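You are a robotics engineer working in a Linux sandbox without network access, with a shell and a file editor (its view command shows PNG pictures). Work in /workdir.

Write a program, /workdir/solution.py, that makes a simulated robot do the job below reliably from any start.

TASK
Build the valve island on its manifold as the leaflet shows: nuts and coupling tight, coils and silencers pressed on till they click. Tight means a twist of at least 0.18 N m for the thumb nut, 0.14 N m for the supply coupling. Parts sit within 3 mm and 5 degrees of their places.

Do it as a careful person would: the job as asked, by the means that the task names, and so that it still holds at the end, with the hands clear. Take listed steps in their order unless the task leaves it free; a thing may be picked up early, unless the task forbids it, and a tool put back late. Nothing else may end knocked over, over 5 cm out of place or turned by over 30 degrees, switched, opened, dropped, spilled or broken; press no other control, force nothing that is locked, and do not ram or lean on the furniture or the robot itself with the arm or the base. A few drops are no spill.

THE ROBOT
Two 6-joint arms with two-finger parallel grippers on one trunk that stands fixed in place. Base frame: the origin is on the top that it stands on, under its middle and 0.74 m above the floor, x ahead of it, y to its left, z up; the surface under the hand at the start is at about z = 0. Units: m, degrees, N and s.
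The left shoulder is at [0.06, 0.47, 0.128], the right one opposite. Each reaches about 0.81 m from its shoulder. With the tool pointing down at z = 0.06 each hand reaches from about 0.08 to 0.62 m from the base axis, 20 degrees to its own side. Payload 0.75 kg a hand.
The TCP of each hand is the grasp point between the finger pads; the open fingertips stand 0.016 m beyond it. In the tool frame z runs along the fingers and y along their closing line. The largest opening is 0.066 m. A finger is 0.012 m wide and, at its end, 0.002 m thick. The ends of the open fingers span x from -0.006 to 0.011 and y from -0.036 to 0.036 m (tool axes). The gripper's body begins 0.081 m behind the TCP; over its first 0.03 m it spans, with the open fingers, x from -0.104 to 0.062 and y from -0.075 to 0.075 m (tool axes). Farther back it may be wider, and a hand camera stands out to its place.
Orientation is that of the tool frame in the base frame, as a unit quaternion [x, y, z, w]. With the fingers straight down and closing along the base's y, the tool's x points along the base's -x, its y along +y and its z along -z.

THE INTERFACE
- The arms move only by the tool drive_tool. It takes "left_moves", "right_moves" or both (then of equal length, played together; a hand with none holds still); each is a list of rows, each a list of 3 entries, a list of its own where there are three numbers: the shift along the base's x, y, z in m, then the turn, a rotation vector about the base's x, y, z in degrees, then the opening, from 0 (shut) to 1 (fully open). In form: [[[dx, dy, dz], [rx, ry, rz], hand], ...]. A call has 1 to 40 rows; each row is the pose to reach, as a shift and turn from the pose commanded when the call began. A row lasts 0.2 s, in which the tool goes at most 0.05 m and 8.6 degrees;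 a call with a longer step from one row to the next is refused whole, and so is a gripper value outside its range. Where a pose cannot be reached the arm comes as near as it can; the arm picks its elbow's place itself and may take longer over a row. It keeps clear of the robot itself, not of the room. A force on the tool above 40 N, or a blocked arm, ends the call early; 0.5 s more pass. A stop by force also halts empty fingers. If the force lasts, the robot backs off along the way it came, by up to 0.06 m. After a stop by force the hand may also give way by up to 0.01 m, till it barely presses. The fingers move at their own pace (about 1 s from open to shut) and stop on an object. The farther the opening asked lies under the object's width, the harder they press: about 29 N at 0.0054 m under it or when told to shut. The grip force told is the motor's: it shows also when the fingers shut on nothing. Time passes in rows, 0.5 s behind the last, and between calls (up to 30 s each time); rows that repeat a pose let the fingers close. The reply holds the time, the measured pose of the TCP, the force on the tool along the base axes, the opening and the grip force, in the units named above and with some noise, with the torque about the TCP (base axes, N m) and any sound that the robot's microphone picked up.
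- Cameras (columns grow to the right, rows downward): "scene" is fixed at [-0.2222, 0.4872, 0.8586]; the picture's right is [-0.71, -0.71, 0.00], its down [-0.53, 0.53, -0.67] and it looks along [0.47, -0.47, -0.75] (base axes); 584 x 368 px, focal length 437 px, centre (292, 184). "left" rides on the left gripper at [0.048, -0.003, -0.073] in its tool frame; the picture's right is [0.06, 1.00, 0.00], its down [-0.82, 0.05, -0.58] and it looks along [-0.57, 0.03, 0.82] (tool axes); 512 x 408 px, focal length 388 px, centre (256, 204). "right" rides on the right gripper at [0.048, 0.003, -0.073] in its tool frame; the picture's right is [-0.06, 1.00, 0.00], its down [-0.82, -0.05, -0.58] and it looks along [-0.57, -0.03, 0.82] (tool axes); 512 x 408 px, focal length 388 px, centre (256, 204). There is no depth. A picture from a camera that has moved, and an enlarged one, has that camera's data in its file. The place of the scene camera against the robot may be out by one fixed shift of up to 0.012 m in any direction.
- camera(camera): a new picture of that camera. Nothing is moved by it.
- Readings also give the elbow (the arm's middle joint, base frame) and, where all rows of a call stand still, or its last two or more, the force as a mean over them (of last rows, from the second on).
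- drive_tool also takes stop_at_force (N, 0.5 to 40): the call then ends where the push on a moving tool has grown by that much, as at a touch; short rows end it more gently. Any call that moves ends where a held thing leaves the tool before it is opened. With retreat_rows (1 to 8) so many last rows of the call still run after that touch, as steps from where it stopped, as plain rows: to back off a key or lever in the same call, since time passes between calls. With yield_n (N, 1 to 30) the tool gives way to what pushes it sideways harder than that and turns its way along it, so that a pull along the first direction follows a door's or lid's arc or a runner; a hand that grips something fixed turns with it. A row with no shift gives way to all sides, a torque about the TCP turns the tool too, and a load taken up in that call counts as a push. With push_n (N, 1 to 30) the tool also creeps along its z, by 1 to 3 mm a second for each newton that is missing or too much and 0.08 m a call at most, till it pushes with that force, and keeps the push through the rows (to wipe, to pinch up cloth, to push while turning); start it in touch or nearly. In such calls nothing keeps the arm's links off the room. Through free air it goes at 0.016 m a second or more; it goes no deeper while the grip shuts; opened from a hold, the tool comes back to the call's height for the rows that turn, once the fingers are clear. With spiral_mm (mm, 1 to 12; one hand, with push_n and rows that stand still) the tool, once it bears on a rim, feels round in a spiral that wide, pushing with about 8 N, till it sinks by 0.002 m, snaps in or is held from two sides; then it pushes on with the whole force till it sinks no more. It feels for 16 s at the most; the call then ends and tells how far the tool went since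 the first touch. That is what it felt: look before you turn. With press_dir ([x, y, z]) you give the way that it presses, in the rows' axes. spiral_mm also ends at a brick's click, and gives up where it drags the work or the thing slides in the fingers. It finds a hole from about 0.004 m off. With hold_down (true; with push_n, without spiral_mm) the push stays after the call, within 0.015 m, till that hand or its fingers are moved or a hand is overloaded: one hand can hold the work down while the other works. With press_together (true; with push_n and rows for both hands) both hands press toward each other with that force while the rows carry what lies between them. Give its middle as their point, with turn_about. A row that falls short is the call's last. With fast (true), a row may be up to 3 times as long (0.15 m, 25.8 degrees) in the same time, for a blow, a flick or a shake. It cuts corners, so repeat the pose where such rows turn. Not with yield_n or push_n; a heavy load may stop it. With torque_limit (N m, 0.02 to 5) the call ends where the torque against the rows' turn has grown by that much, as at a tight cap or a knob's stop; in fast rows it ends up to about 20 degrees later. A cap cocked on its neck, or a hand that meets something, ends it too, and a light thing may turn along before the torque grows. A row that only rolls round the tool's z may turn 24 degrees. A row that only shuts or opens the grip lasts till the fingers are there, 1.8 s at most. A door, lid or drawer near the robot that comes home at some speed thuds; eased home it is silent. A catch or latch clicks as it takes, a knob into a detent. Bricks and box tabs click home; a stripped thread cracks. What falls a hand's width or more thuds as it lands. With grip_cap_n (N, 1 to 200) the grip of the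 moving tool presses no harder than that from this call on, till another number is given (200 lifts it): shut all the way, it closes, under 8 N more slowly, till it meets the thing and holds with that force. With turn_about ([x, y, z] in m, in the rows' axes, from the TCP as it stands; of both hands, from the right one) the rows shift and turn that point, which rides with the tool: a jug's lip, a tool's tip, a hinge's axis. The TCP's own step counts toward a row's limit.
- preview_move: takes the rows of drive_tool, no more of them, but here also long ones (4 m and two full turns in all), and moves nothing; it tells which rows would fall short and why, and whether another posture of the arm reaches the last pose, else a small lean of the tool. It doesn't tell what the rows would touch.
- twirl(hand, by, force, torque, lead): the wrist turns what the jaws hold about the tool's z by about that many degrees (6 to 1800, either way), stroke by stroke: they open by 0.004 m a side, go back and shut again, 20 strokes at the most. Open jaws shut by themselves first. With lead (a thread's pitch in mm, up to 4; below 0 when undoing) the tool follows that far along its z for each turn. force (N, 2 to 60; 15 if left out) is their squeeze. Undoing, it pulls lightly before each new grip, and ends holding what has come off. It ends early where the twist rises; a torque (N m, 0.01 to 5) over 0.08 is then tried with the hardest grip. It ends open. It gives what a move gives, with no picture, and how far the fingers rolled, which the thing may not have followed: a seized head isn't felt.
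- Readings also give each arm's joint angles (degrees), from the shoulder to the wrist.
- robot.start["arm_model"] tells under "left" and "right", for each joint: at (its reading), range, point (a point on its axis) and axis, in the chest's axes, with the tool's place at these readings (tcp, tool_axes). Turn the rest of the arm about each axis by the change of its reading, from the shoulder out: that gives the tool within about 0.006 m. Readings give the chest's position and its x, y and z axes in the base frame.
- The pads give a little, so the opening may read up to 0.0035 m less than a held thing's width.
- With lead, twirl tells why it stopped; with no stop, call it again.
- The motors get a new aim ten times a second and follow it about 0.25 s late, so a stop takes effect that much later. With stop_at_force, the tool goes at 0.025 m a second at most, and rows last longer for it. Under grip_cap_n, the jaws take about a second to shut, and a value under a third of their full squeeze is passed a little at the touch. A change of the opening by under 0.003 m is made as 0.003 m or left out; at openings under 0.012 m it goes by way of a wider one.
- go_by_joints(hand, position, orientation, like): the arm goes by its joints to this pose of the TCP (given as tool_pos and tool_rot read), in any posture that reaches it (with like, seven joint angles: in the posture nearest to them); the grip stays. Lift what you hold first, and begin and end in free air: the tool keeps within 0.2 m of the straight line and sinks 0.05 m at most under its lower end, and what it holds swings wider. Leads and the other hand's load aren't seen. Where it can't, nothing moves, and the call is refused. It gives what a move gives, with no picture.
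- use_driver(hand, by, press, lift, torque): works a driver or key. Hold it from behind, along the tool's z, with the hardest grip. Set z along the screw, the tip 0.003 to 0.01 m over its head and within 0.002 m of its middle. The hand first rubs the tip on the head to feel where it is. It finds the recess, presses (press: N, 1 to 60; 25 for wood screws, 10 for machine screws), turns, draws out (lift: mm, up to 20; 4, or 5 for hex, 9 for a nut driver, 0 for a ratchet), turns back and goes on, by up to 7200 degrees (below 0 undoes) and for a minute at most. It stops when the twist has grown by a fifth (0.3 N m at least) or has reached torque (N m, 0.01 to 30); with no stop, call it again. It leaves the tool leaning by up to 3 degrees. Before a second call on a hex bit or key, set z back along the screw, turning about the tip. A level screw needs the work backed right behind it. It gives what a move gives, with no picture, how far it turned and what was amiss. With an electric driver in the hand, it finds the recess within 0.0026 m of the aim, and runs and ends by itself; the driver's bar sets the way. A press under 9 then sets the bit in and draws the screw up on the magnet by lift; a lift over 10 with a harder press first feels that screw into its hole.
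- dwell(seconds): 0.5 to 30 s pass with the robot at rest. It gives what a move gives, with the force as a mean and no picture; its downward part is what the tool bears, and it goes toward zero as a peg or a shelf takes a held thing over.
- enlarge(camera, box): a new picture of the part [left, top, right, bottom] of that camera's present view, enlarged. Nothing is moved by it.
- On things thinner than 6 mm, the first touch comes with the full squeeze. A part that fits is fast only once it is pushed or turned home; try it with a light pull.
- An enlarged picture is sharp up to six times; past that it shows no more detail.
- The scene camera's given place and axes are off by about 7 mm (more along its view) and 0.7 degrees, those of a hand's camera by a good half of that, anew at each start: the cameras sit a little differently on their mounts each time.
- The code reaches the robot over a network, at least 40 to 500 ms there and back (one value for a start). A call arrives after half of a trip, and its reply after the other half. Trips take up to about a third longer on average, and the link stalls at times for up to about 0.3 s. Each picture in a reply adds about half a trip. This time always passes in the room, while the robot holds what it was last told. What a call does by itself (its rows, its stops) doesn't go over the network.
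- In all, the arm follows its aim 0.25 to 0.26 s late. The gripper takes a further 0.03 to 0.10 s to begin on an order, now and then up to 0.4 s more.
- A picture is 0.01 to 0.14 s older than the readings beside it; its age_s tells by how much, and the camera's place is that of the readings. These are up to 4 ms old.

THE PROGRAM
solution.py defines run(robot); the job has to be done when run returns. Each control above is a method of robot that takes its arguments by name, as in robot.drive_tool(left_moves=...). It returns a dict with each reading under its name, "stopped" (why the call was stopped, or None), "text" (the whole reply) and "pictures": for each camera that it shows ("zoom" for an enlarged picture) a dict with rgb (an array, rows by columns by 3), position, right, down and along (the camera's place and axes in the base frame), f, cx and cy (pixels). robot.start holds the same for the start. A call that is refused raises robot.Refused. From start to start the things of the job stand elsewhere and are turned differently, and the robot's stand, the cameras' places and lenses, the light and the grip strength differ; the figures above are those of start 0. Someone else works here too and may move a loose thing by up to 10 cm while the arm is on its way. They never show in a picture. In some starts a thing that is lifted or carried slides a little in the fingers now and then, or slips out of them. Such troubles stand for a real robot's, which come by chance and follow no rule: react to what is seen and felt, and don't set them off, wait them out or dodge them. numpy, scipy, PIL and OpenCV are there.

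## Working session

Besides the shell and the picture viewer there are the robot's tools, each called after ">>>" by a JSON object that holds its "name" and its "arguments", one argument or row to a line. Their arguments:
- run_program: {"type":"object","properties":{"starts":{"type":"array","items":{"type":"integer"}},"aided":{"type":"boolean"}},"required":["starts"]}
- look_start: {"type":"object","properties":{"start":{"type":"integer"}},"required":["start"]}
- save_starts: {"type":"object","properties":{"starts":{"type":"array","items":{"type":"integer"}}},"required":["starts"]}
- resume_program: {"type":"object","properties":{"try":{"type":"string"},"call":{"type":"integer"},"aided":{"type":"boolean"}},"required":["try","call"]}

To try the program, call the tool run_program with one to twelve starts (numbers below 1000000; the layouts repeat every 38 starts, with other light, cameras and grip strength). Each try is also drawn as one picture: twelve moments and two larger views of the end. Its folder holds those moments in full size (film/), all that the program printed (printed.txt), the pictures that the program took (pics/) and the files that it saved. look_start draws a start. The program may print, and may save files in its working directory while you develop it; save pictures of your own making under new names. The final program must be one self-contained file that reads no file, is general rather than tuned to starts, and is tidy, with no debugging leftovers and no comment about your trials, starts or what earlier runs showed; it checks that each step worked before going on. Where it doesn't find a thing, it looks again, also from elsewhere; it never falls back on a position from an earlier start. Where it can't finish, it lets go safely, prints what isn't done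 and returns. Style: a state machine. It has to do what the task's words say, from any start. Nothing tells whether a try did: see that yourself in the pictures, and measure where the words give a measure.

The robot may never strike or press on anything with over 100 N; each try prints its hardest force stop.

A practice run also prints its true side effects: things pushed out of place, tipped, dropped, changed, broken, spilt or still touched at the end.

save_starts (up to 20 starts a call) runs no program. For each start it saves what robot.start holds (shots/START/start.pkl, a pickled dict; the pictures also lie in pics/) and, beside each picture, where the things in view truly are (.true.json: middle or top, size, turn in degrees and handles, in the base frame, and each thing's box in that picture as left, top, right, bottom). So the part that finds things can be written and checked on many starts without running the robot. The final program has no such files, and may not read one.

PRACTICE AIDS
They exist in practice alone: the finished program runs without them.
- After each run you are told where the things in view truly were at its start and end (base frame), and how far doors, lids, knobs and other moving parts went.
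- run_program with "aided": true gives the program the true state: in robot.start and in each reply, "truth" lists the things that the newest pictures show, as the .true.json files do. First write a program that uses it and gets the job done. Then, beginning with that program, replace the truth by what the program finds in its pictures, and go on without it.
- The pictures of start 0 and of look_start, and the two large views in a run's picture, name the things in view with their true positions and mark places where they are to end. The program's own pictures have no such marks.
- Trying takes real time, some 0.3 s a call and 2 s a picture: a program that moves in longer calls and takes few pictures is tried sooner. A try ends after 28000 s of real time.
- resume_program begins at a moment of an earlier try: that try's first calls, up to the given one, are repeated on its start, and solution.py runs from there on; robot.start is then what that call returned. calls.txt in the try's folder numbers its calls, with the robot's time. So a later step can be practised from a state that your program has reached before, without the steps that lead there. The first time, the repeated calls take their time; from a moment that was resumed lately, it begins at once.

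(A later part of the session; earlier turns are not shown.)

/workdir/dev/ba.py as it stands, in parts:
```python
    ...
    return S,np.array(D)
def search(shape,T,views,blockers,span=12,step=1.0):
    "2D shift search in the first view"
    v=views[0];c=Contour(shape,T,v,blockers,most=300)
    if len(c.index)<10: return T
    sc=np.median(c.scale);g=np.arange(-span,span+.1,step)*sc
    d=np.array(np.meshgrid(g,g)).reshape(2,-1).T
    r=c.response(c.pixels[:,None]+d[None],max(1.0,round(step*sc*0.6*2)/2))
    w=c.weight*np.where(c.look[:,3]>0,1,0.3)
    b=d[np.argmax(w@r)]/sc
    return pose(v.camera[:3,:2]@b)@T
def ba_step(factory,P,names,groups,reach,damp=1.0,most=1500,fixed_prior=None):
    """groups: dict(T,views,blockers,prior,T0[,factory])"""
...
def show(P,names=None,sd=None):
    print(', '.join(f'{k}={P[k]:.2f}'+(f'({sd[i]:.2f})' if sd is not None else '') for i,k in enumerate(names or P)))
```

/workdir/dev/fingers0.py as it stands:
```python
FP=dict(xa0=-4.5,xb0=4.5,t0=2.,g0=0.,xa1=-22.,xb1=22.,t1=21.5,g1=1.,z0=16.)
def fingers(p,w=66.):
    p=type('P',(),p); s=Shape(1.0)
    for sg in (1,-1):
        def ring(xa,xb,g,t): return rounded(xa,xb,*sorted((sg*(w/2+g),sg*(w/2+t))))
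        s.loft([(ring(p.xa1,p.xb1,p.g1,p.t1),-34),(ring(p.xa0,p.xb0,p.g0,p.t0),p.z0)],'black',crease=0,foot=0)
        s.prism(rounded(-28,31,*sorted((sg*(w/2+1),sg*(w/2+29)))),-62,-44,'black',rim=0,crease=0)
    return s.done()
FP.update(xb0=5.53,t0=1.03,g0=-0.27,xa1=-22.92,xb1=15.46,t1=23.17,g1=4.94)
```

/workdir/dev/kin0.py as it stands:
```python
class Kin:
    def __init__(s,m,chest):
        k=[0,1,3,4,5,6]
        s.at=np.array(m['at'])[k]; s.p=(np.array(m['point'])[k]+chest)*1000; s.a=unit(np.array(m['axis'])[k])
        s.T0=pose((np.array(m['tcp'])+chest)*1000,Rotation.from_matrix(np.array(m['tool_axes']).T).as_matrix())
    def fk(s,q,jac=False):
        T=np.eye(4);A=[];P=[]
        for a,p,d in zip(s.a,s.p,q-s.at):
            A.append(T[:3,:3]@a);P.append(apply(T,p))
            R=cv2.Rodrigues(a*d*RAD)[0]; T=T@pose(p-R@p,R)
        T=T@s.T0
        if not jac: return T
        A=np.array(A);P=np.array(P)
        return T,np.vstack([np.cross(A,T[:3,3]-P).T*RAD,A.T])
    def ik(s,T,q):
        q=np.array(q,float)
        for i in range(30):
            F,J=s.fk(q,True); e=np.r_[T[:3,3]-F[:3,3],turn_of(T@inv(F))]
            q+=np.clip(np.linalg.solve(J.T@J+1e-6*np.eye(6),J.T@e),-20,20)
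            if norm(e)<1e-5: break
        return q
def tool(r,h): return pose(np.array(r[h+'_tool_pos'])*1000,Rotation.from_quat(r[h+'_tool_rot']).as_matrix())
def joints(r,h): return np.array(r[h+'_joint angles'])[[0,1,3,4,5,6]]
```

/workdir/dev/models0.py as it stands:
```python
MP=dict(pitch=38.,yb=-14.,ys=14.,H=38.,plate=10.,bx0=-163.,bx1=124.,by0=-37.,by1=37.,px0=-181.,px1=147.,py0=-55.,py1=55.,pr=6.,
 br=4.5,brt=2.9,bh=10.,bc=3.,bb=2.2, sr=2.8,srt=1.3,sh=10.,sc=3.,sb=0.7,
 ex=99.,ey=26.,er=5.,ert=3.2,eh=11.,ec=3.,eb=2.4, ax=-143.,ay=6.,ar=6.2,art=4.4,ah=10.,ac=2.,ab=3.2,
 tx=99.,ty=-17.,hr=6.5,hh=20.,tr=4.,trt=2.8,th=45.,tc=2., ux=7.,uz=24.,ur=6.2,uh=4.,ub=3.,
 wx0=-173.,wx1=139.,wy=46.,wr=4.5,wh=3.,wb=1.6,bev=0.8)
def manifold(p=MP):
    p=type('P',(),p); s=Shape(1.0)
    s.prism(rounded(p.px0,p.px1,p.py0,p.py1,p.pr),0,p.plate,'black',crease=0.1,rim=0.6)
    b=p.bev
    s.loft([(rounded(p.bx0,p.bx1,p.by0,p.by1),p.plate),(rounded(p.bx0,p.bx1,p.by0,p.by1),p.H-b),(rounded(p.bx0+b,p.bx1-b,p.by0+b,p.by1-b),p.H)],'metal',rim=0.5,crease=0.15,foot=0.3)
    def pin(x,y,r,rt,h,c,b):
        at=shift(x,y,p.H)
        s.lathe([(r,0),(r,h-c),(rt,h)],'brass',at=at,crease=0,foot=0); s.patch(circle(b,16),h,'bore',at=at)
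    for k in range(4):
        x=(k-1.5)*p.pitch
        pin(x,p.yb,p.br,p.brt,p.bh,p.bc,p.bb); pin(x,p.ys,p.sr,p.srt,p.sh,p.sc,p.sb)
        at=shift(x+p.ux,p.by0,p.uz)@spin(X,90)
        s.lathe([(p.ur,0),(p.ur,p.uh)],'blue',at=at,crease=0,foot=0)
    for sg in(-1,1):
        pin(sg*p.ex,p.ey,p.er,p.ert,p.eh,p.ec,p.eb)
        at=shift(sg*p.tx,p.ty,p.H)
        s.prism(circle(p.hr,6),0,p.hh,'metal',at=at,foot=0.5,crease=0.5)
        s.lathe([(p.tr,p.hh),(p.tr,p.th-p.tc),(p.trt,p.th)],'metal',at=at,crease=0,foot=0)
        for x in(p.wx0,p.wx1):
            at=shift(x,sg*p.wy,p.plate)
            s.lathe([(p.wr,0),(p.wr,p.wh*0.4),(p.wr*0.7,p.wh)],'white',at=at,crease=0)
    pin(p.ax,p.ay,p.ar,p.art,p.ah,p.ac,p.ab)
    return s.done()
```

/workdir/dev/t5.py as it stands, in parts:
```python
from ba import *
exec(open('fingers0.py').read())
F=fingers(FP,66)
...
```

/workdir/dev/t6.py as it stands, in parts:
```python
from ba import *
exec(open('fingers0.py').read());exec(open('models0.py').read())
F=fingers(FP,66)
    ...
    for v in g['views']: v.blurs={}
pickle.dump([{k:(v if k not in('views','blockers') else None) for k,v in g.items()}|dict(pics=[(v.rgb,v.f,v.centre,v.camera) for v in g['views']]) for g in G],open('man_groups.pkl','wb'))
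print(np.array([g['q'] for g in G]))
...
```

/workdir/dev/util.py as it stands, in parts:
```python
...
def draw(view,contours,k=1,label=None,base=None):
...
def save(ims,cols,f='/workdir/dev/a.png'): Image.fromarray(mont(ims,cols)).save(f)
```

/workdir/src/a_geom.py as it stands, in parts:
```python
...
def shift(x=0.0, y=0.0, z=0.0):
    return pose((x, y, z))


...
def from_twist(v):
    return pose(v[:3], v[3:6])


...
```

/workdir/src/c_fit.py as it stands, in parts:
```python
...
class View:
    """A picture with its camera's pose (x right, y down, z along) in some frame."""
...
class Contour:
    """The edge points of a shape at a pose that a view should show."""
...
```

View /workdir/dev/a.png

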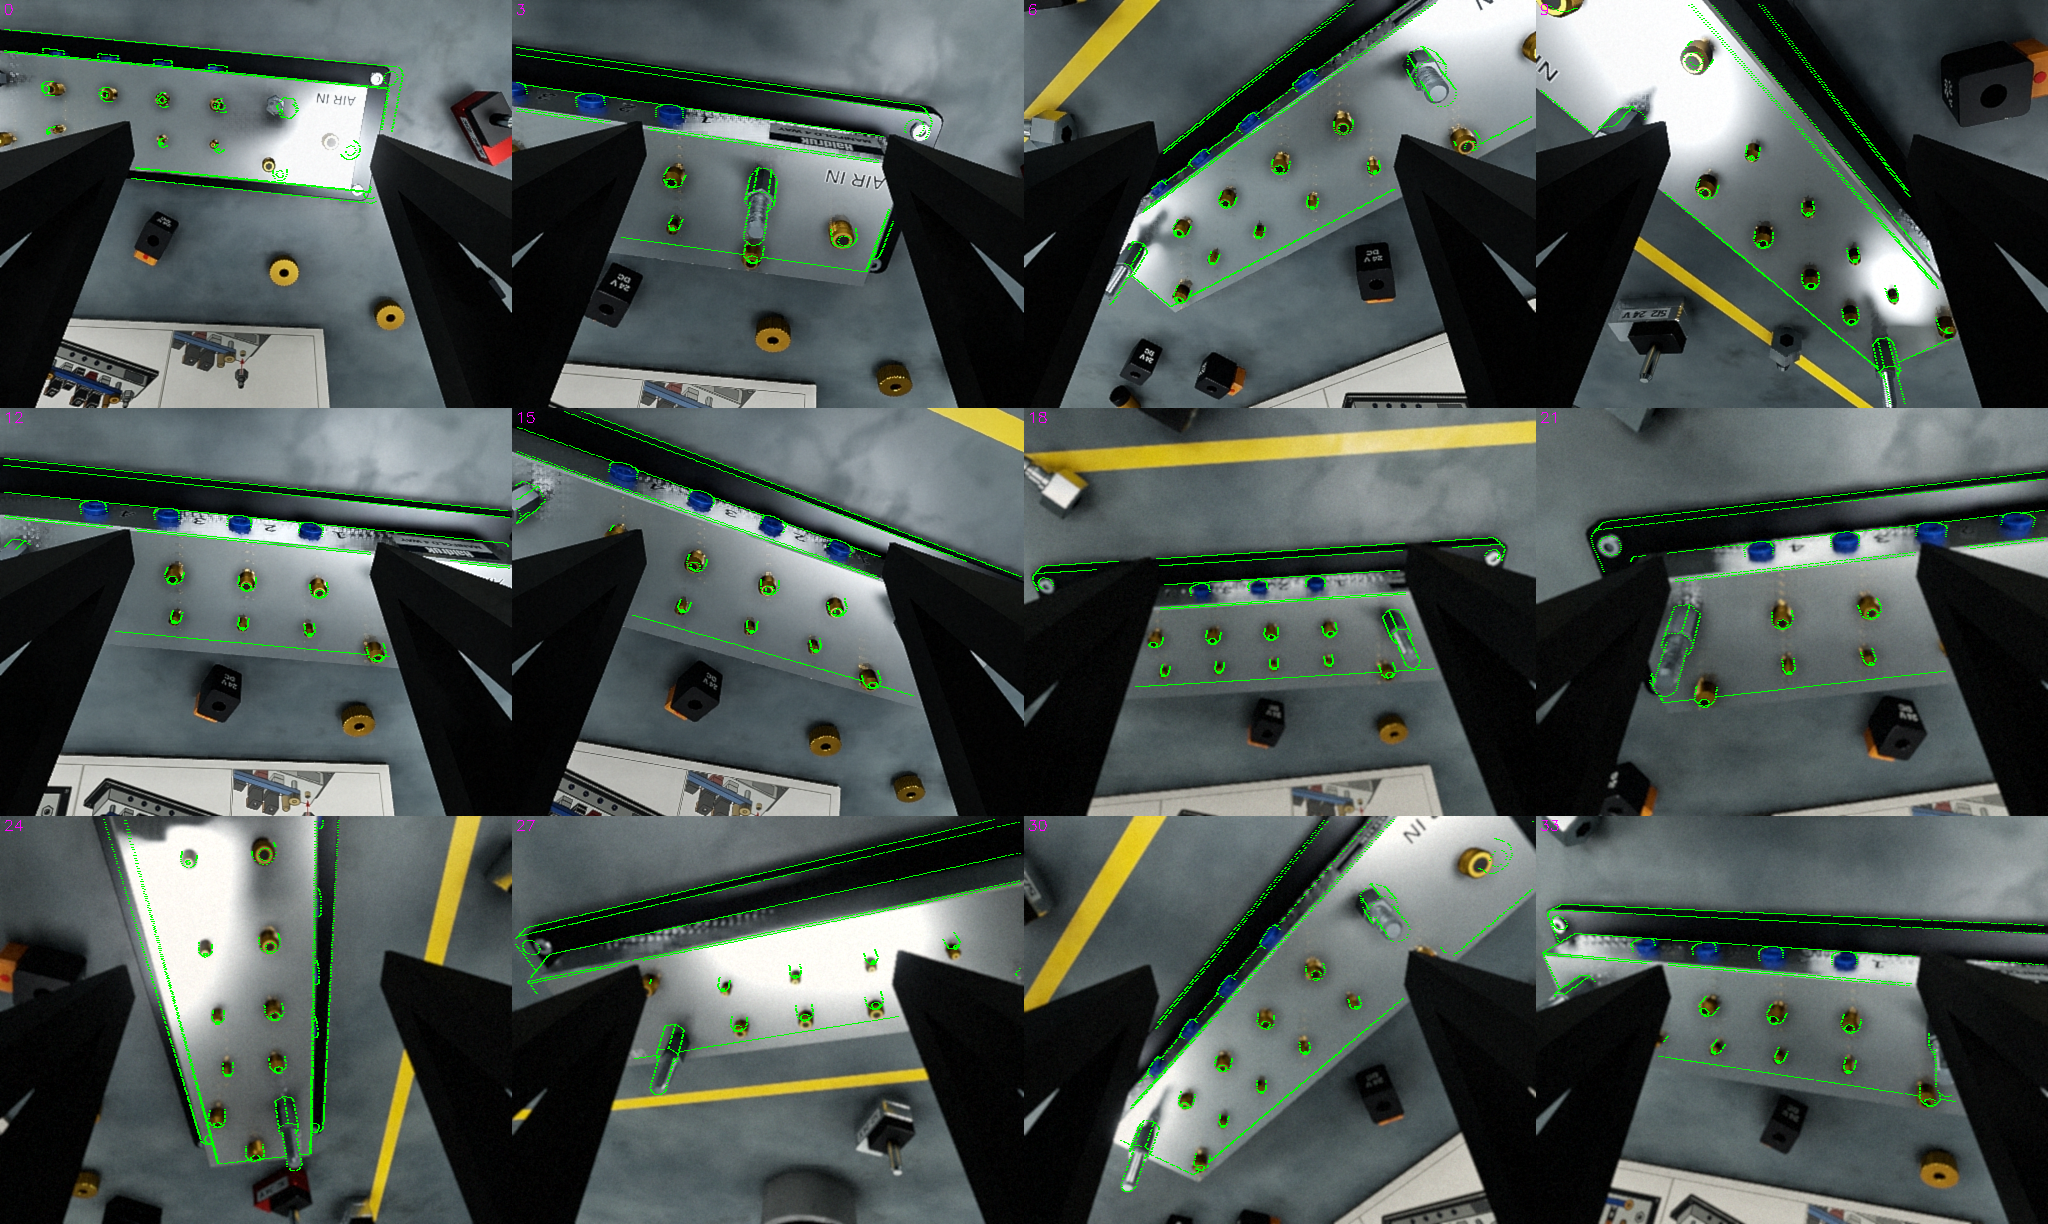

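```bash
cd /workdir/dev; cat >> ba.py <<'E'
def mkview(rgb,f,c,cam): return View(dict(rgb=rgb,f=f,cx=c[0]+.5,cy=c[1]+.5),cam)
E
cat > t7.py <<'E'
from ba import *
exec(open('fingers0.py').read());exec(open('models0.py').read())
F=fingers(FP,66)
MP.update(py0=-50,py1=53,wy=42,by0=-35,by1=39,px0=-176,px1=140,wx0=-168,wx1=132,ax=-140,ex=98,tx=98,wy1=44)
src=open('models0.py').read().replace("at=shift(x,sg*p.wy,p.plate)","at=shift(x,p.wy1 if sg>0 else -p.wy,p.plate)")
open('models0.py','w').write(src); P=dict(MP); exec(src); MP=P
G=pickle.load(open('man_groups.pkl','rb'))
for g in G:
    g['views']=[mkview(*p) for p in g['pics']];g['blockers']=[(F,g['views'][0].camera@g['off'],1.0)]
MP['yc']=0
names=[k for k in MP if k not in('pitch','yb','H','yc','bev','pr','wh','wb','ub')]
for it,reach in enumerate([4]*6+[2.5]*8+[1.2]*8+[0.6]*6):
    dp,sd=ba_step(manifold,MP,names,G,reach,damp=30 if reach>2 else 5)
    if it in (5,13,21,27):
        M=manifold(MP)
        for g in G:
            for v in g['views']:v.blurs={}
            best=fit(M,g['T0'],g['views'],g['prior'],g['blockers'],(2,1),start=g['T'])
            if best.quality<0.6:
              for k in range(6):
                T=search(M,g['T']@from_twist(np.random.randn(6)*[1,1,5,2,1,1.5]),g['views'],g['blockers'],8,1)
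                f=fit(M,g['T0'],g['views'],g['prior'],g['blockers'],(4,3,2,1),start=T)
                if f.amount>best.amount:best=f
            g['T']=best.T
        show(MP,names,sd);print(np.array([g['q'] for g in G]))
pickle.dump((MP,[{k:(v if k not in('views','blockers') else None) for k,v in g.items()} for g in G]),open('man_groups2.pkl','wb'))
M=manifold(MP)
save([draw(g['views'][i%2],[Contour(M,g['T'],g['views'][i%2],g['blockers'],1000)],label=i) for i,g in enumerate(G)][:34:3],4)
E
time python3 t7.py
```

```text
ys=14.12(0.01), plate=7.57(0.03), bx0=-162.34(0.04), bx1=122.41(0.06), by0=-36.24(0.01), by1=39.77(0.02), px0=-183.28(0.07), px1=142.83(0.08), py0=-53.55(0.01), py1=54.38(0.02), br=4.29(0.01), brt=2.69(0.02), bh=8.66(0.02), bc=2.34(0.03), bb=2.26(0.01), sr=2.77(0.01), srt=1.29(0.03), sh=7.99(0.03), sc=2.28(0.04), sb=0.53(0.01), ex=97.96(0.02), ey=25.24(0.02), er=4.81(0.02), ert=3.17(0.04), eh=10.04(0.03), ec=2.51(0.07), eb=2.46(0.02), ax=-140.17(0.04), ay=4.18(0.03), ar=5.87(0.03), art=4.49(0.11), ah=9.62(0.06), ac=1.45(0.08), ab=3.31(0.03), tx=98.23(0.02), ty=-17.29(0.01), hr=5.84(0.01), hh=20.08(0.03), tr=2.72(0.01), trt=1.74(0.10), th=44.98(0.10), tc=0.98(0.11), ux=5.95(0.01), uz=22.22(0.03), ur=6.10(0.01), uh=3.54(0.01), wx0=-174.14(0.06), wx1=133.60(0.09), wy=42.61(0.05), wr=3.84(0.03), wy1=44.57(0.07)
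[0.89 0.88 0.86 0.89 0.81 0.87 0.9  0.86 0.8  0.86 0.84 0.87 0.89 0.89 0.82 0.89 0.9  0.83 0.86 0.77 0.87 0.87 0.88 0.87 0.87 0.87 0.85 0.7  0.87 0.88 0.89 0.85 0.88 0.88 0.84 0.87 0.78 0.88 0.85
 0.89 0.89 0.86 0.84 0.83 0.82 0.87 0.89 0.89 0.89 0.89 0.89 0.89 0.88 0.79 0.89 0.89 0.9  0.89 0.88 0.88 0.86 0.81 0.88 0.89 0.9  0.87 0.89 0.89]
ys=14.08(0.01), plate=7.06(0.03), bx0=-162.25(0.04), bx1=122.01(0.06), by0=-36.19(0.01), by1=39.68(0.02), px0=-183.90(0.07), px1=143.57(0.08), py0=-53.26(0.02), py1=54.40(0.03), br=4.31(0.01), brt=2.62(0.02), bh=8.50(0.02), bc=2.40(0.03), bb=2.18(0.01), sr=2.81(0.01), srt=1.05(0.03), sh=8.14(0.03), sc=2.45(0.04), sb=0.65(0.01), ex=98.04(0.02), ey=25.22(0.02), er=4.84(0.02), ert=3.12(0.04), eh=9.95(0.03), ec=2.53(0.07), eb=2.42(0.02), ax=-140.20(0.04), ay=4.04(0.03), ar=5.87(0.03), art=4.61(0.11), ah=9.32(0.06), ac=1.49(0.08), ab=3.28(0.03), tx=98.05(0.02), ty=-17.46(0.01), hr=6.06(0.01), hh=20.27(0.03), tr=3.07(0.01), trt=1.17(0.12), th=44.58(0.11), tc=2.22(0.11), ux=5.95(0.01), uz=21.64(0.03), ur=6.16(0.01), uh=3.47(0.01), wx0=-174.94(0.06), wx1=135.13(0.09), wy=41.81(0.05), wr=4.43(0.03), wy1=45.96(0.07)
[0.87 0.85 0.78 0.87 0.7  0.86 0.88 0.85 0.7  0.84 0.78 0.86 0.87 0.86 0.72 0.86 0.88 0.86 0.84 0.79 0.84 0.84 0.86 0.84 0.85 0.84 0.82 0.61 0.85 0.85 0.86 0.83 0.85 0.85 0.78 0.85 0.78 0.85 0.75
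 0.88 0.88 0.85 0.79 0.8  0.76 0.85 0.86 0.87 0.87 0.87 0.86 0.88 0.86 0.83 0.87 0.87 0.89 0.86 0.87 0.87 0.83 0.77 0.87 0.88 0.88 0.86 0.87 0.87]
ys=14.07(0.01), plate=6.29(0.03), bx0=-161.98(0.04), bx1=121.82(0.07), by0=-36.07(0.01), by1=39.54(0.02), px0=-184.18(0.08), px1=144.04(0.10), py0=-53.27(0.02), py1=54.22(0.03), br=4.33(0.01), brt=2.64(0.02), bh=8.20(0.02), bc=2.37(0.03), bb=2.14(0.01), sr=2.83(0.01), srt=1.08(0.03), sh=7.93(0.03), sc=2.44(0.04), sb=0.69(0.01), ex=98.05(0.02), ey=25.19(0.02), er=4.87(0.02), ert=3.12(0.04), eh=9.65(0.04), ec=2.50(0.07), eb=2.42(0.02), ax=-140.19(0.04), ay=4.10(0.04), ar=5.87(0.03), art=4.63(0.13), ah=8.80(0.06), ac=1.47(0.09), ab=3.27(0.03), tx=98.09(0.02), ty=-17.63(0.02), hr=6.28(0.01), hh=19.90(0.04), tr=3.36(0.01), trt=1.84(0.21), th=43.03(0.21), tc=1.89(0.21), ux=5.97(0.01), uz=21.14(0.03), ur=6.18(0.01), uh=3.49(0.02), wx0=-175.08(0.07), wx1=135.65(0.11), wy=41.42(0.06), wr=4.30(0.03), wy1=46.36(0.08)
[0.82 0.81 0.7  0.82 0.55 0.83 0.84 0.81 0.55 0.78 0.63 0.82 0.83 0.77 0.62 0.72 0.84 0.8  0.77 0.66 0.78 0.78 0.83 0.79 0.79 0.77 0.72 0.67 0.77 0.8  0.8  0.77 0.8  0.8  0.68 0.79 0.69 0.8  0.56
 0.85 0.83 0.79 0.67 0.74 0.61 0.81 0.82 0.83 0.83 0.83 0.81 0.83 0.8  0.7  0.82 0.81 0.86 0.81 0.82 0.82 0.75 0.72 0.81 0.84 0.84 0.81 0.82 0.83]
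ys=14.08(0.01), plate=6.61(0.04), bx0=-161.93(0.04), bx1=121.61(0.07), by0=-36.12(0.01), by1=39.59(0.02), px0=-183.93(0.08), px1=143.70(0.10), py0=-53.26(0.02), py1=53.97(0.03), br=4.35(0.01), brt=2.64(0.02), bh=8.20(0.02), bc=2.38(0.03), bb=2.14(0.01), sr=2.83(0.01), srt=1.09(0.03), sh=7.91(0.03), sc=2.44(0.04), sb=0.69(0.01), ex=98.03(0.02), ey=25.20(0.02), er=4.88(0.02), ert=3.12(0.04), eh=9.65(0.04), ec=2.51(0.07), eb=2.41(0.02), ax=-140.14(0.04), ay=4.10(0.04), ar=5.86(0.03), art=4.64(0.11), ah=8.85(0.06), ac=1.49(0.10), ab=3.26(0.03), tx=98.19(0.02), ty=-17.54(0.02), hr=6.32(0.01), hh=19.83(0.04), tr=3.44(0.01), trt=1.86(0.20), th=42.85(0.20), tc=2.00(0.21), ux=5.99(0.01), uz=20.52(0.04), ur=6.21(0.01), uh=3.07(0.02), wx0=-174.86(0.07), wx1=135.34(0.11), wy=41.43(0.06), wr=4.31(0.03), wy1=46.27(0.08)
[0.78 0.78 0.68 0.76 0.53 0.8  0.8  0.77 0.5  0.74 0.59 0.77 0.81 0.74 0.6  0.69 0.82 0.76 0.71 0.63 0.71 0.72 0.79 0.74 0.72 0.71 0.68 0.62 0.67 0.76 0.75 0.7  0.77 0.77 0.63 0.76 0.66 0.74 0.53
 0.82 0.78 0.74 0.62 0.7  0.57 0.75 0.79 0.8  0.8  0.8  0.78 0.78 0.75 0.67 0.75 0.76 0.83 0.76 0.76 0.77 0.71 0.68 0.73 0.81 0.8  0.77 0.8  0.8 ]
real	4m32.722s
user	5m5.789s
sys	0m0.781s
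```

View /workdir/dev/a.png

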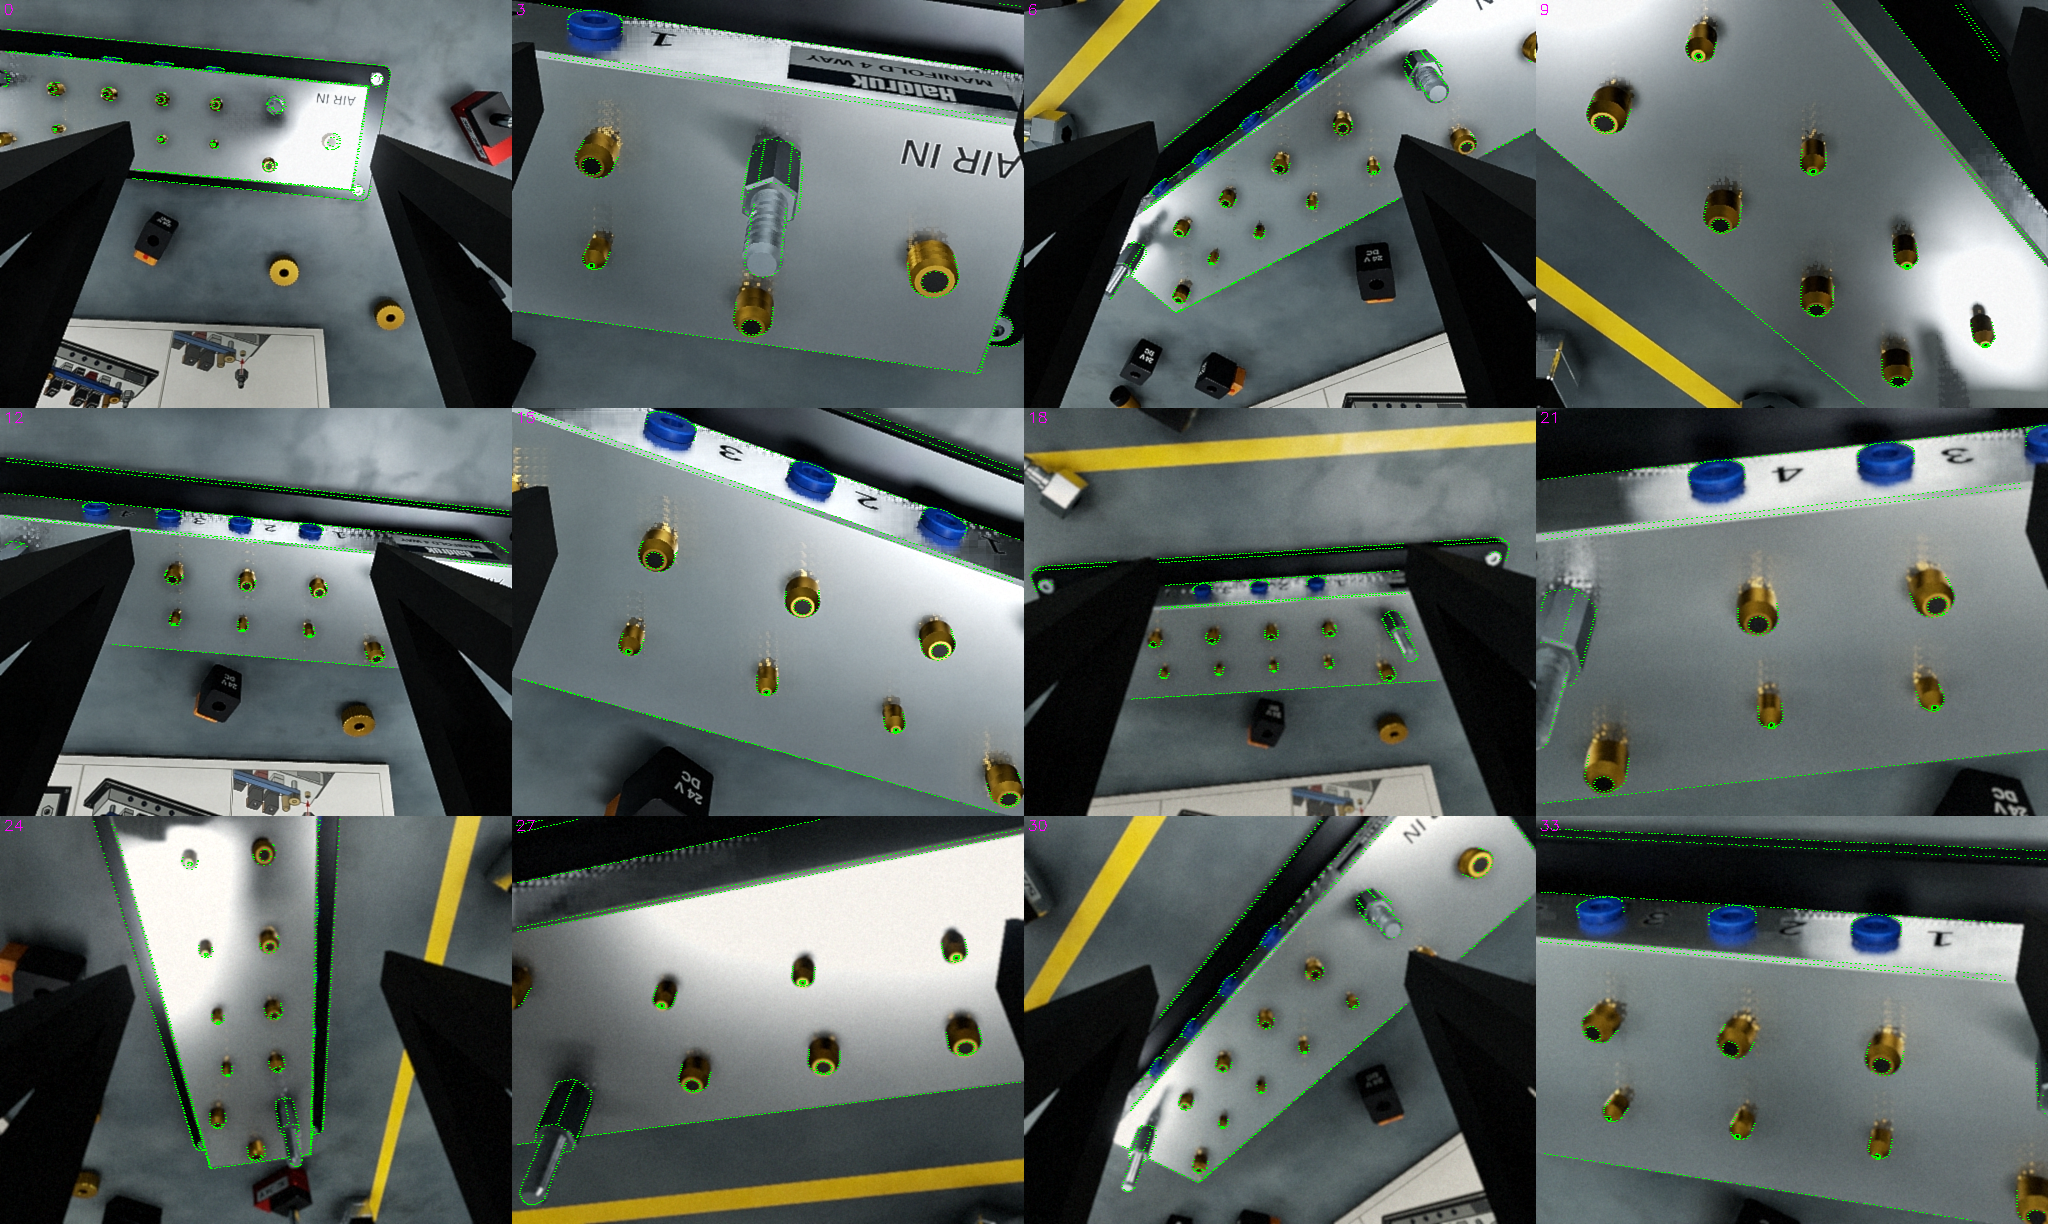

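```bash
cd /workdir; ls -la . src dev runs; wc -l src/* dev/*.py
```

```text
.:
total 40
drwxr-xr-x  8 agent agent 4096 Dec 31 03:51 .
drwxr-xr-x 22 root  root  4096 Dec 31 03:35 ..
drwxr-xr-x  2 agent agent 4096 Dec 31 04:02 dev
drwxr-xr-x  2 agent agent 4096 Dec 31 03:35 pics
drwxr-xr-x 20 agent agent 4096 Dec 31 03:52 runs
drwxr-xr-x 42 agent agent 4096 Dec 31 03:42 shots
-rw-r--r--  1 agent agent 3668 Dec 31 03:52 solution.py
drwxr-xr-x  2 agent agent 4096 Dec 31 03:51 src
drwxr-xr-x  3 agent agent 4096 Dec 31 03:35 start0

dev:
total 185932
drwxr-xr-x 2 agent agent     4096 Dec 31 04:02 .
drwxr-xr-x 8 agent agent     4096 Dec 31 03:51 ..
-rw-r--r-- 1 agent agent  3601924 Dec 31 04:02 a.png
-rw-r--r-- 1 agent agent  3054496 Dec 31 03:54 b.png
-rw-r--r-- 1 agent agent     2682 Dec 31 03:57 ba.py
-rw-r--r-- 1 agent agent      845 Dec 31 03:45 e1.py
-rw-r--r-- 1 agent agent      864 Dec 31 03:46 e2.py
-rw-r--r-- 1 agent agent     1078 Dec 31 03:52 e3.py
-rw-r--r-- 1 agent agent      543 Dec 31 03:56 fingers0.py
-rw-r--r-- 1 agent agent     1096 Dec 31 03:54 kin0.py
-rw-r--r-- 1 agent agent  4361302 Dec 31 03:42 m0.png
-rw-r--r-- 1 agent agent  4228674 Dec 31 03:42 m12.png
-rw-r--r-- 1 agent agent  4259172 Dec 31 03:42 m24.png
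-rw-r--r-- 1 agent agent 85392261 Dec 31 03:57 man_groups.pkl
-rw-r--r-- 1 agent agent 85395472 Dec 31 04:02 man_groups2.pkl
-rw-r--r-- 1 agent agent      484 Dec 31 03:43 mm.py
-rw-r--r-- 1 agent agent     1711 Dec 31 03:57 models0.py
-rw-r--r-- 1 agent agent      697 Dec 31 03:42 mont.py
-rw-r--r-- 1 agent agent       54 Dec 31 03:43 stats.py
-rw-r--r-- 1 agent agent      466 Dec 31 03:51 t1.py
-rw-r--r-- 1 agent agent      936 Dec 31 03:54 t2.py
-rw-r--r-- 1 agent agent      388 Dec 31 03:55 t3.py
-rw-r--r-- 1 agent agent     1064 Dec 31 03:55 t4.py
-rw-r--r-- 1 agent agent      569 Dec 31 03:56 t5.py
-rw-r--r-- 1 agent agent     1726 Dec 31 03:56 t6.py
-rw-r--r-- 1 agent agent     1637 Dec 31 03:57 t7.py
-rw-r--r-- 1 agent agent     1688 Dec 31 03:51 util.py
-rw-r--r-- 1 agent agent     2590 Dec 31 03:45 x0.py

runs:
total 80
drwxr-xr-x 20 agent agent 4096 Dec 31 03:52 .
drwxr-xr-x  8 agent agent 4096 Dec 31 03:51 ..
drwxr-xr-x  3 agent agent 4096 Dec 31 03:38 002_start1
drwxr-xr-x  4 agent agent 4096 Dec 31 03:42 004_start17
drwxr-xr-x  4 agent agent 4096 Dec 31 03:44 005_start0
drwxr-xr-x  4 agent agent 4096 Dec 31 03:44 005_start1
drwxr-xr-x  4 agent agent 4096 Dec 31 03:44 005_start10
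drwxr-xr-x  4 agent agent 4096 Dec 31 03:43 005_start11
drwxr-xr-x  4 agent agent 4096 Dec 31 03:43 005_start2
drwxr-xr-x  4 agent agent 4096 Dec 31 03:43 005_start3
drwxr-xr-x  4 agent agent 4096 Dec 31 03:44 005_start38
drwxr-xr-x  4 agent agent 4096 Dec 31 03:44 005_start39
drwxr-xr-x  4 agent agent 4096 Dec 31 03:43 005_start4
drwxr-xr-x  4 agent agent 4096 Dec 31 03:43 005_start5
drwxr-xr-x  4 agent agent 4096 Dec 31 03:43 005_start7
drwxr-xr-x  4 agent agent 4096 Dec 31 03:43 005_start9
drwxr-xr-x  4 agent agent 4096 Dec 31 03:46 006_start0
drwxr-xr-x  4 agent agent 4096 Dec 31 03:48 007_start0
drwxr-xr-x  4 agent agent 4096 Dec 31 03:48 007_start38
drwxr-xr-x  4 agent agent 4096 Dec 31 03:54 008_start0

src:
total 28
drwxr-xr-x 2 agent agent 4096 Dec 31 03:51 .
drwxr-xr-x 8 agent agent 4096 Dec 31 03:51 ..
-rw-r--r-- 1 agent agent 1545 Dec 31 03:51 a_geom.py
-rw-r--r-- 1 agent agent 5964 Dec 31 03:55 b_shape.py
-rw-r--r-- 1 agent agent 7984 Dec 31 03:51 c_fit.py
   67 src/a_geom.py
  131 src/b_shape.py
  162 src/c_fit.py
   56 dev/ba.py
   23 dev/e1.py
   15 dev/e2.py
   25 dev/e3.py
    9 dev/fingers0.py
   23 dev/kin0.py
   12 dev/mm.py
   28 dev/models0.py
   18 dev/mont.py
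    2 dev/stats.py
   12 dev/t1.py
   21 dev/t2.py
   10 dev/t3.py
   27 dev/t4.py
   12 dev/t5.py
   30 dev/t6.py
   28 dev/t7.py
   36 dev/util.py
   48 dev/x0.py
  795 total
```

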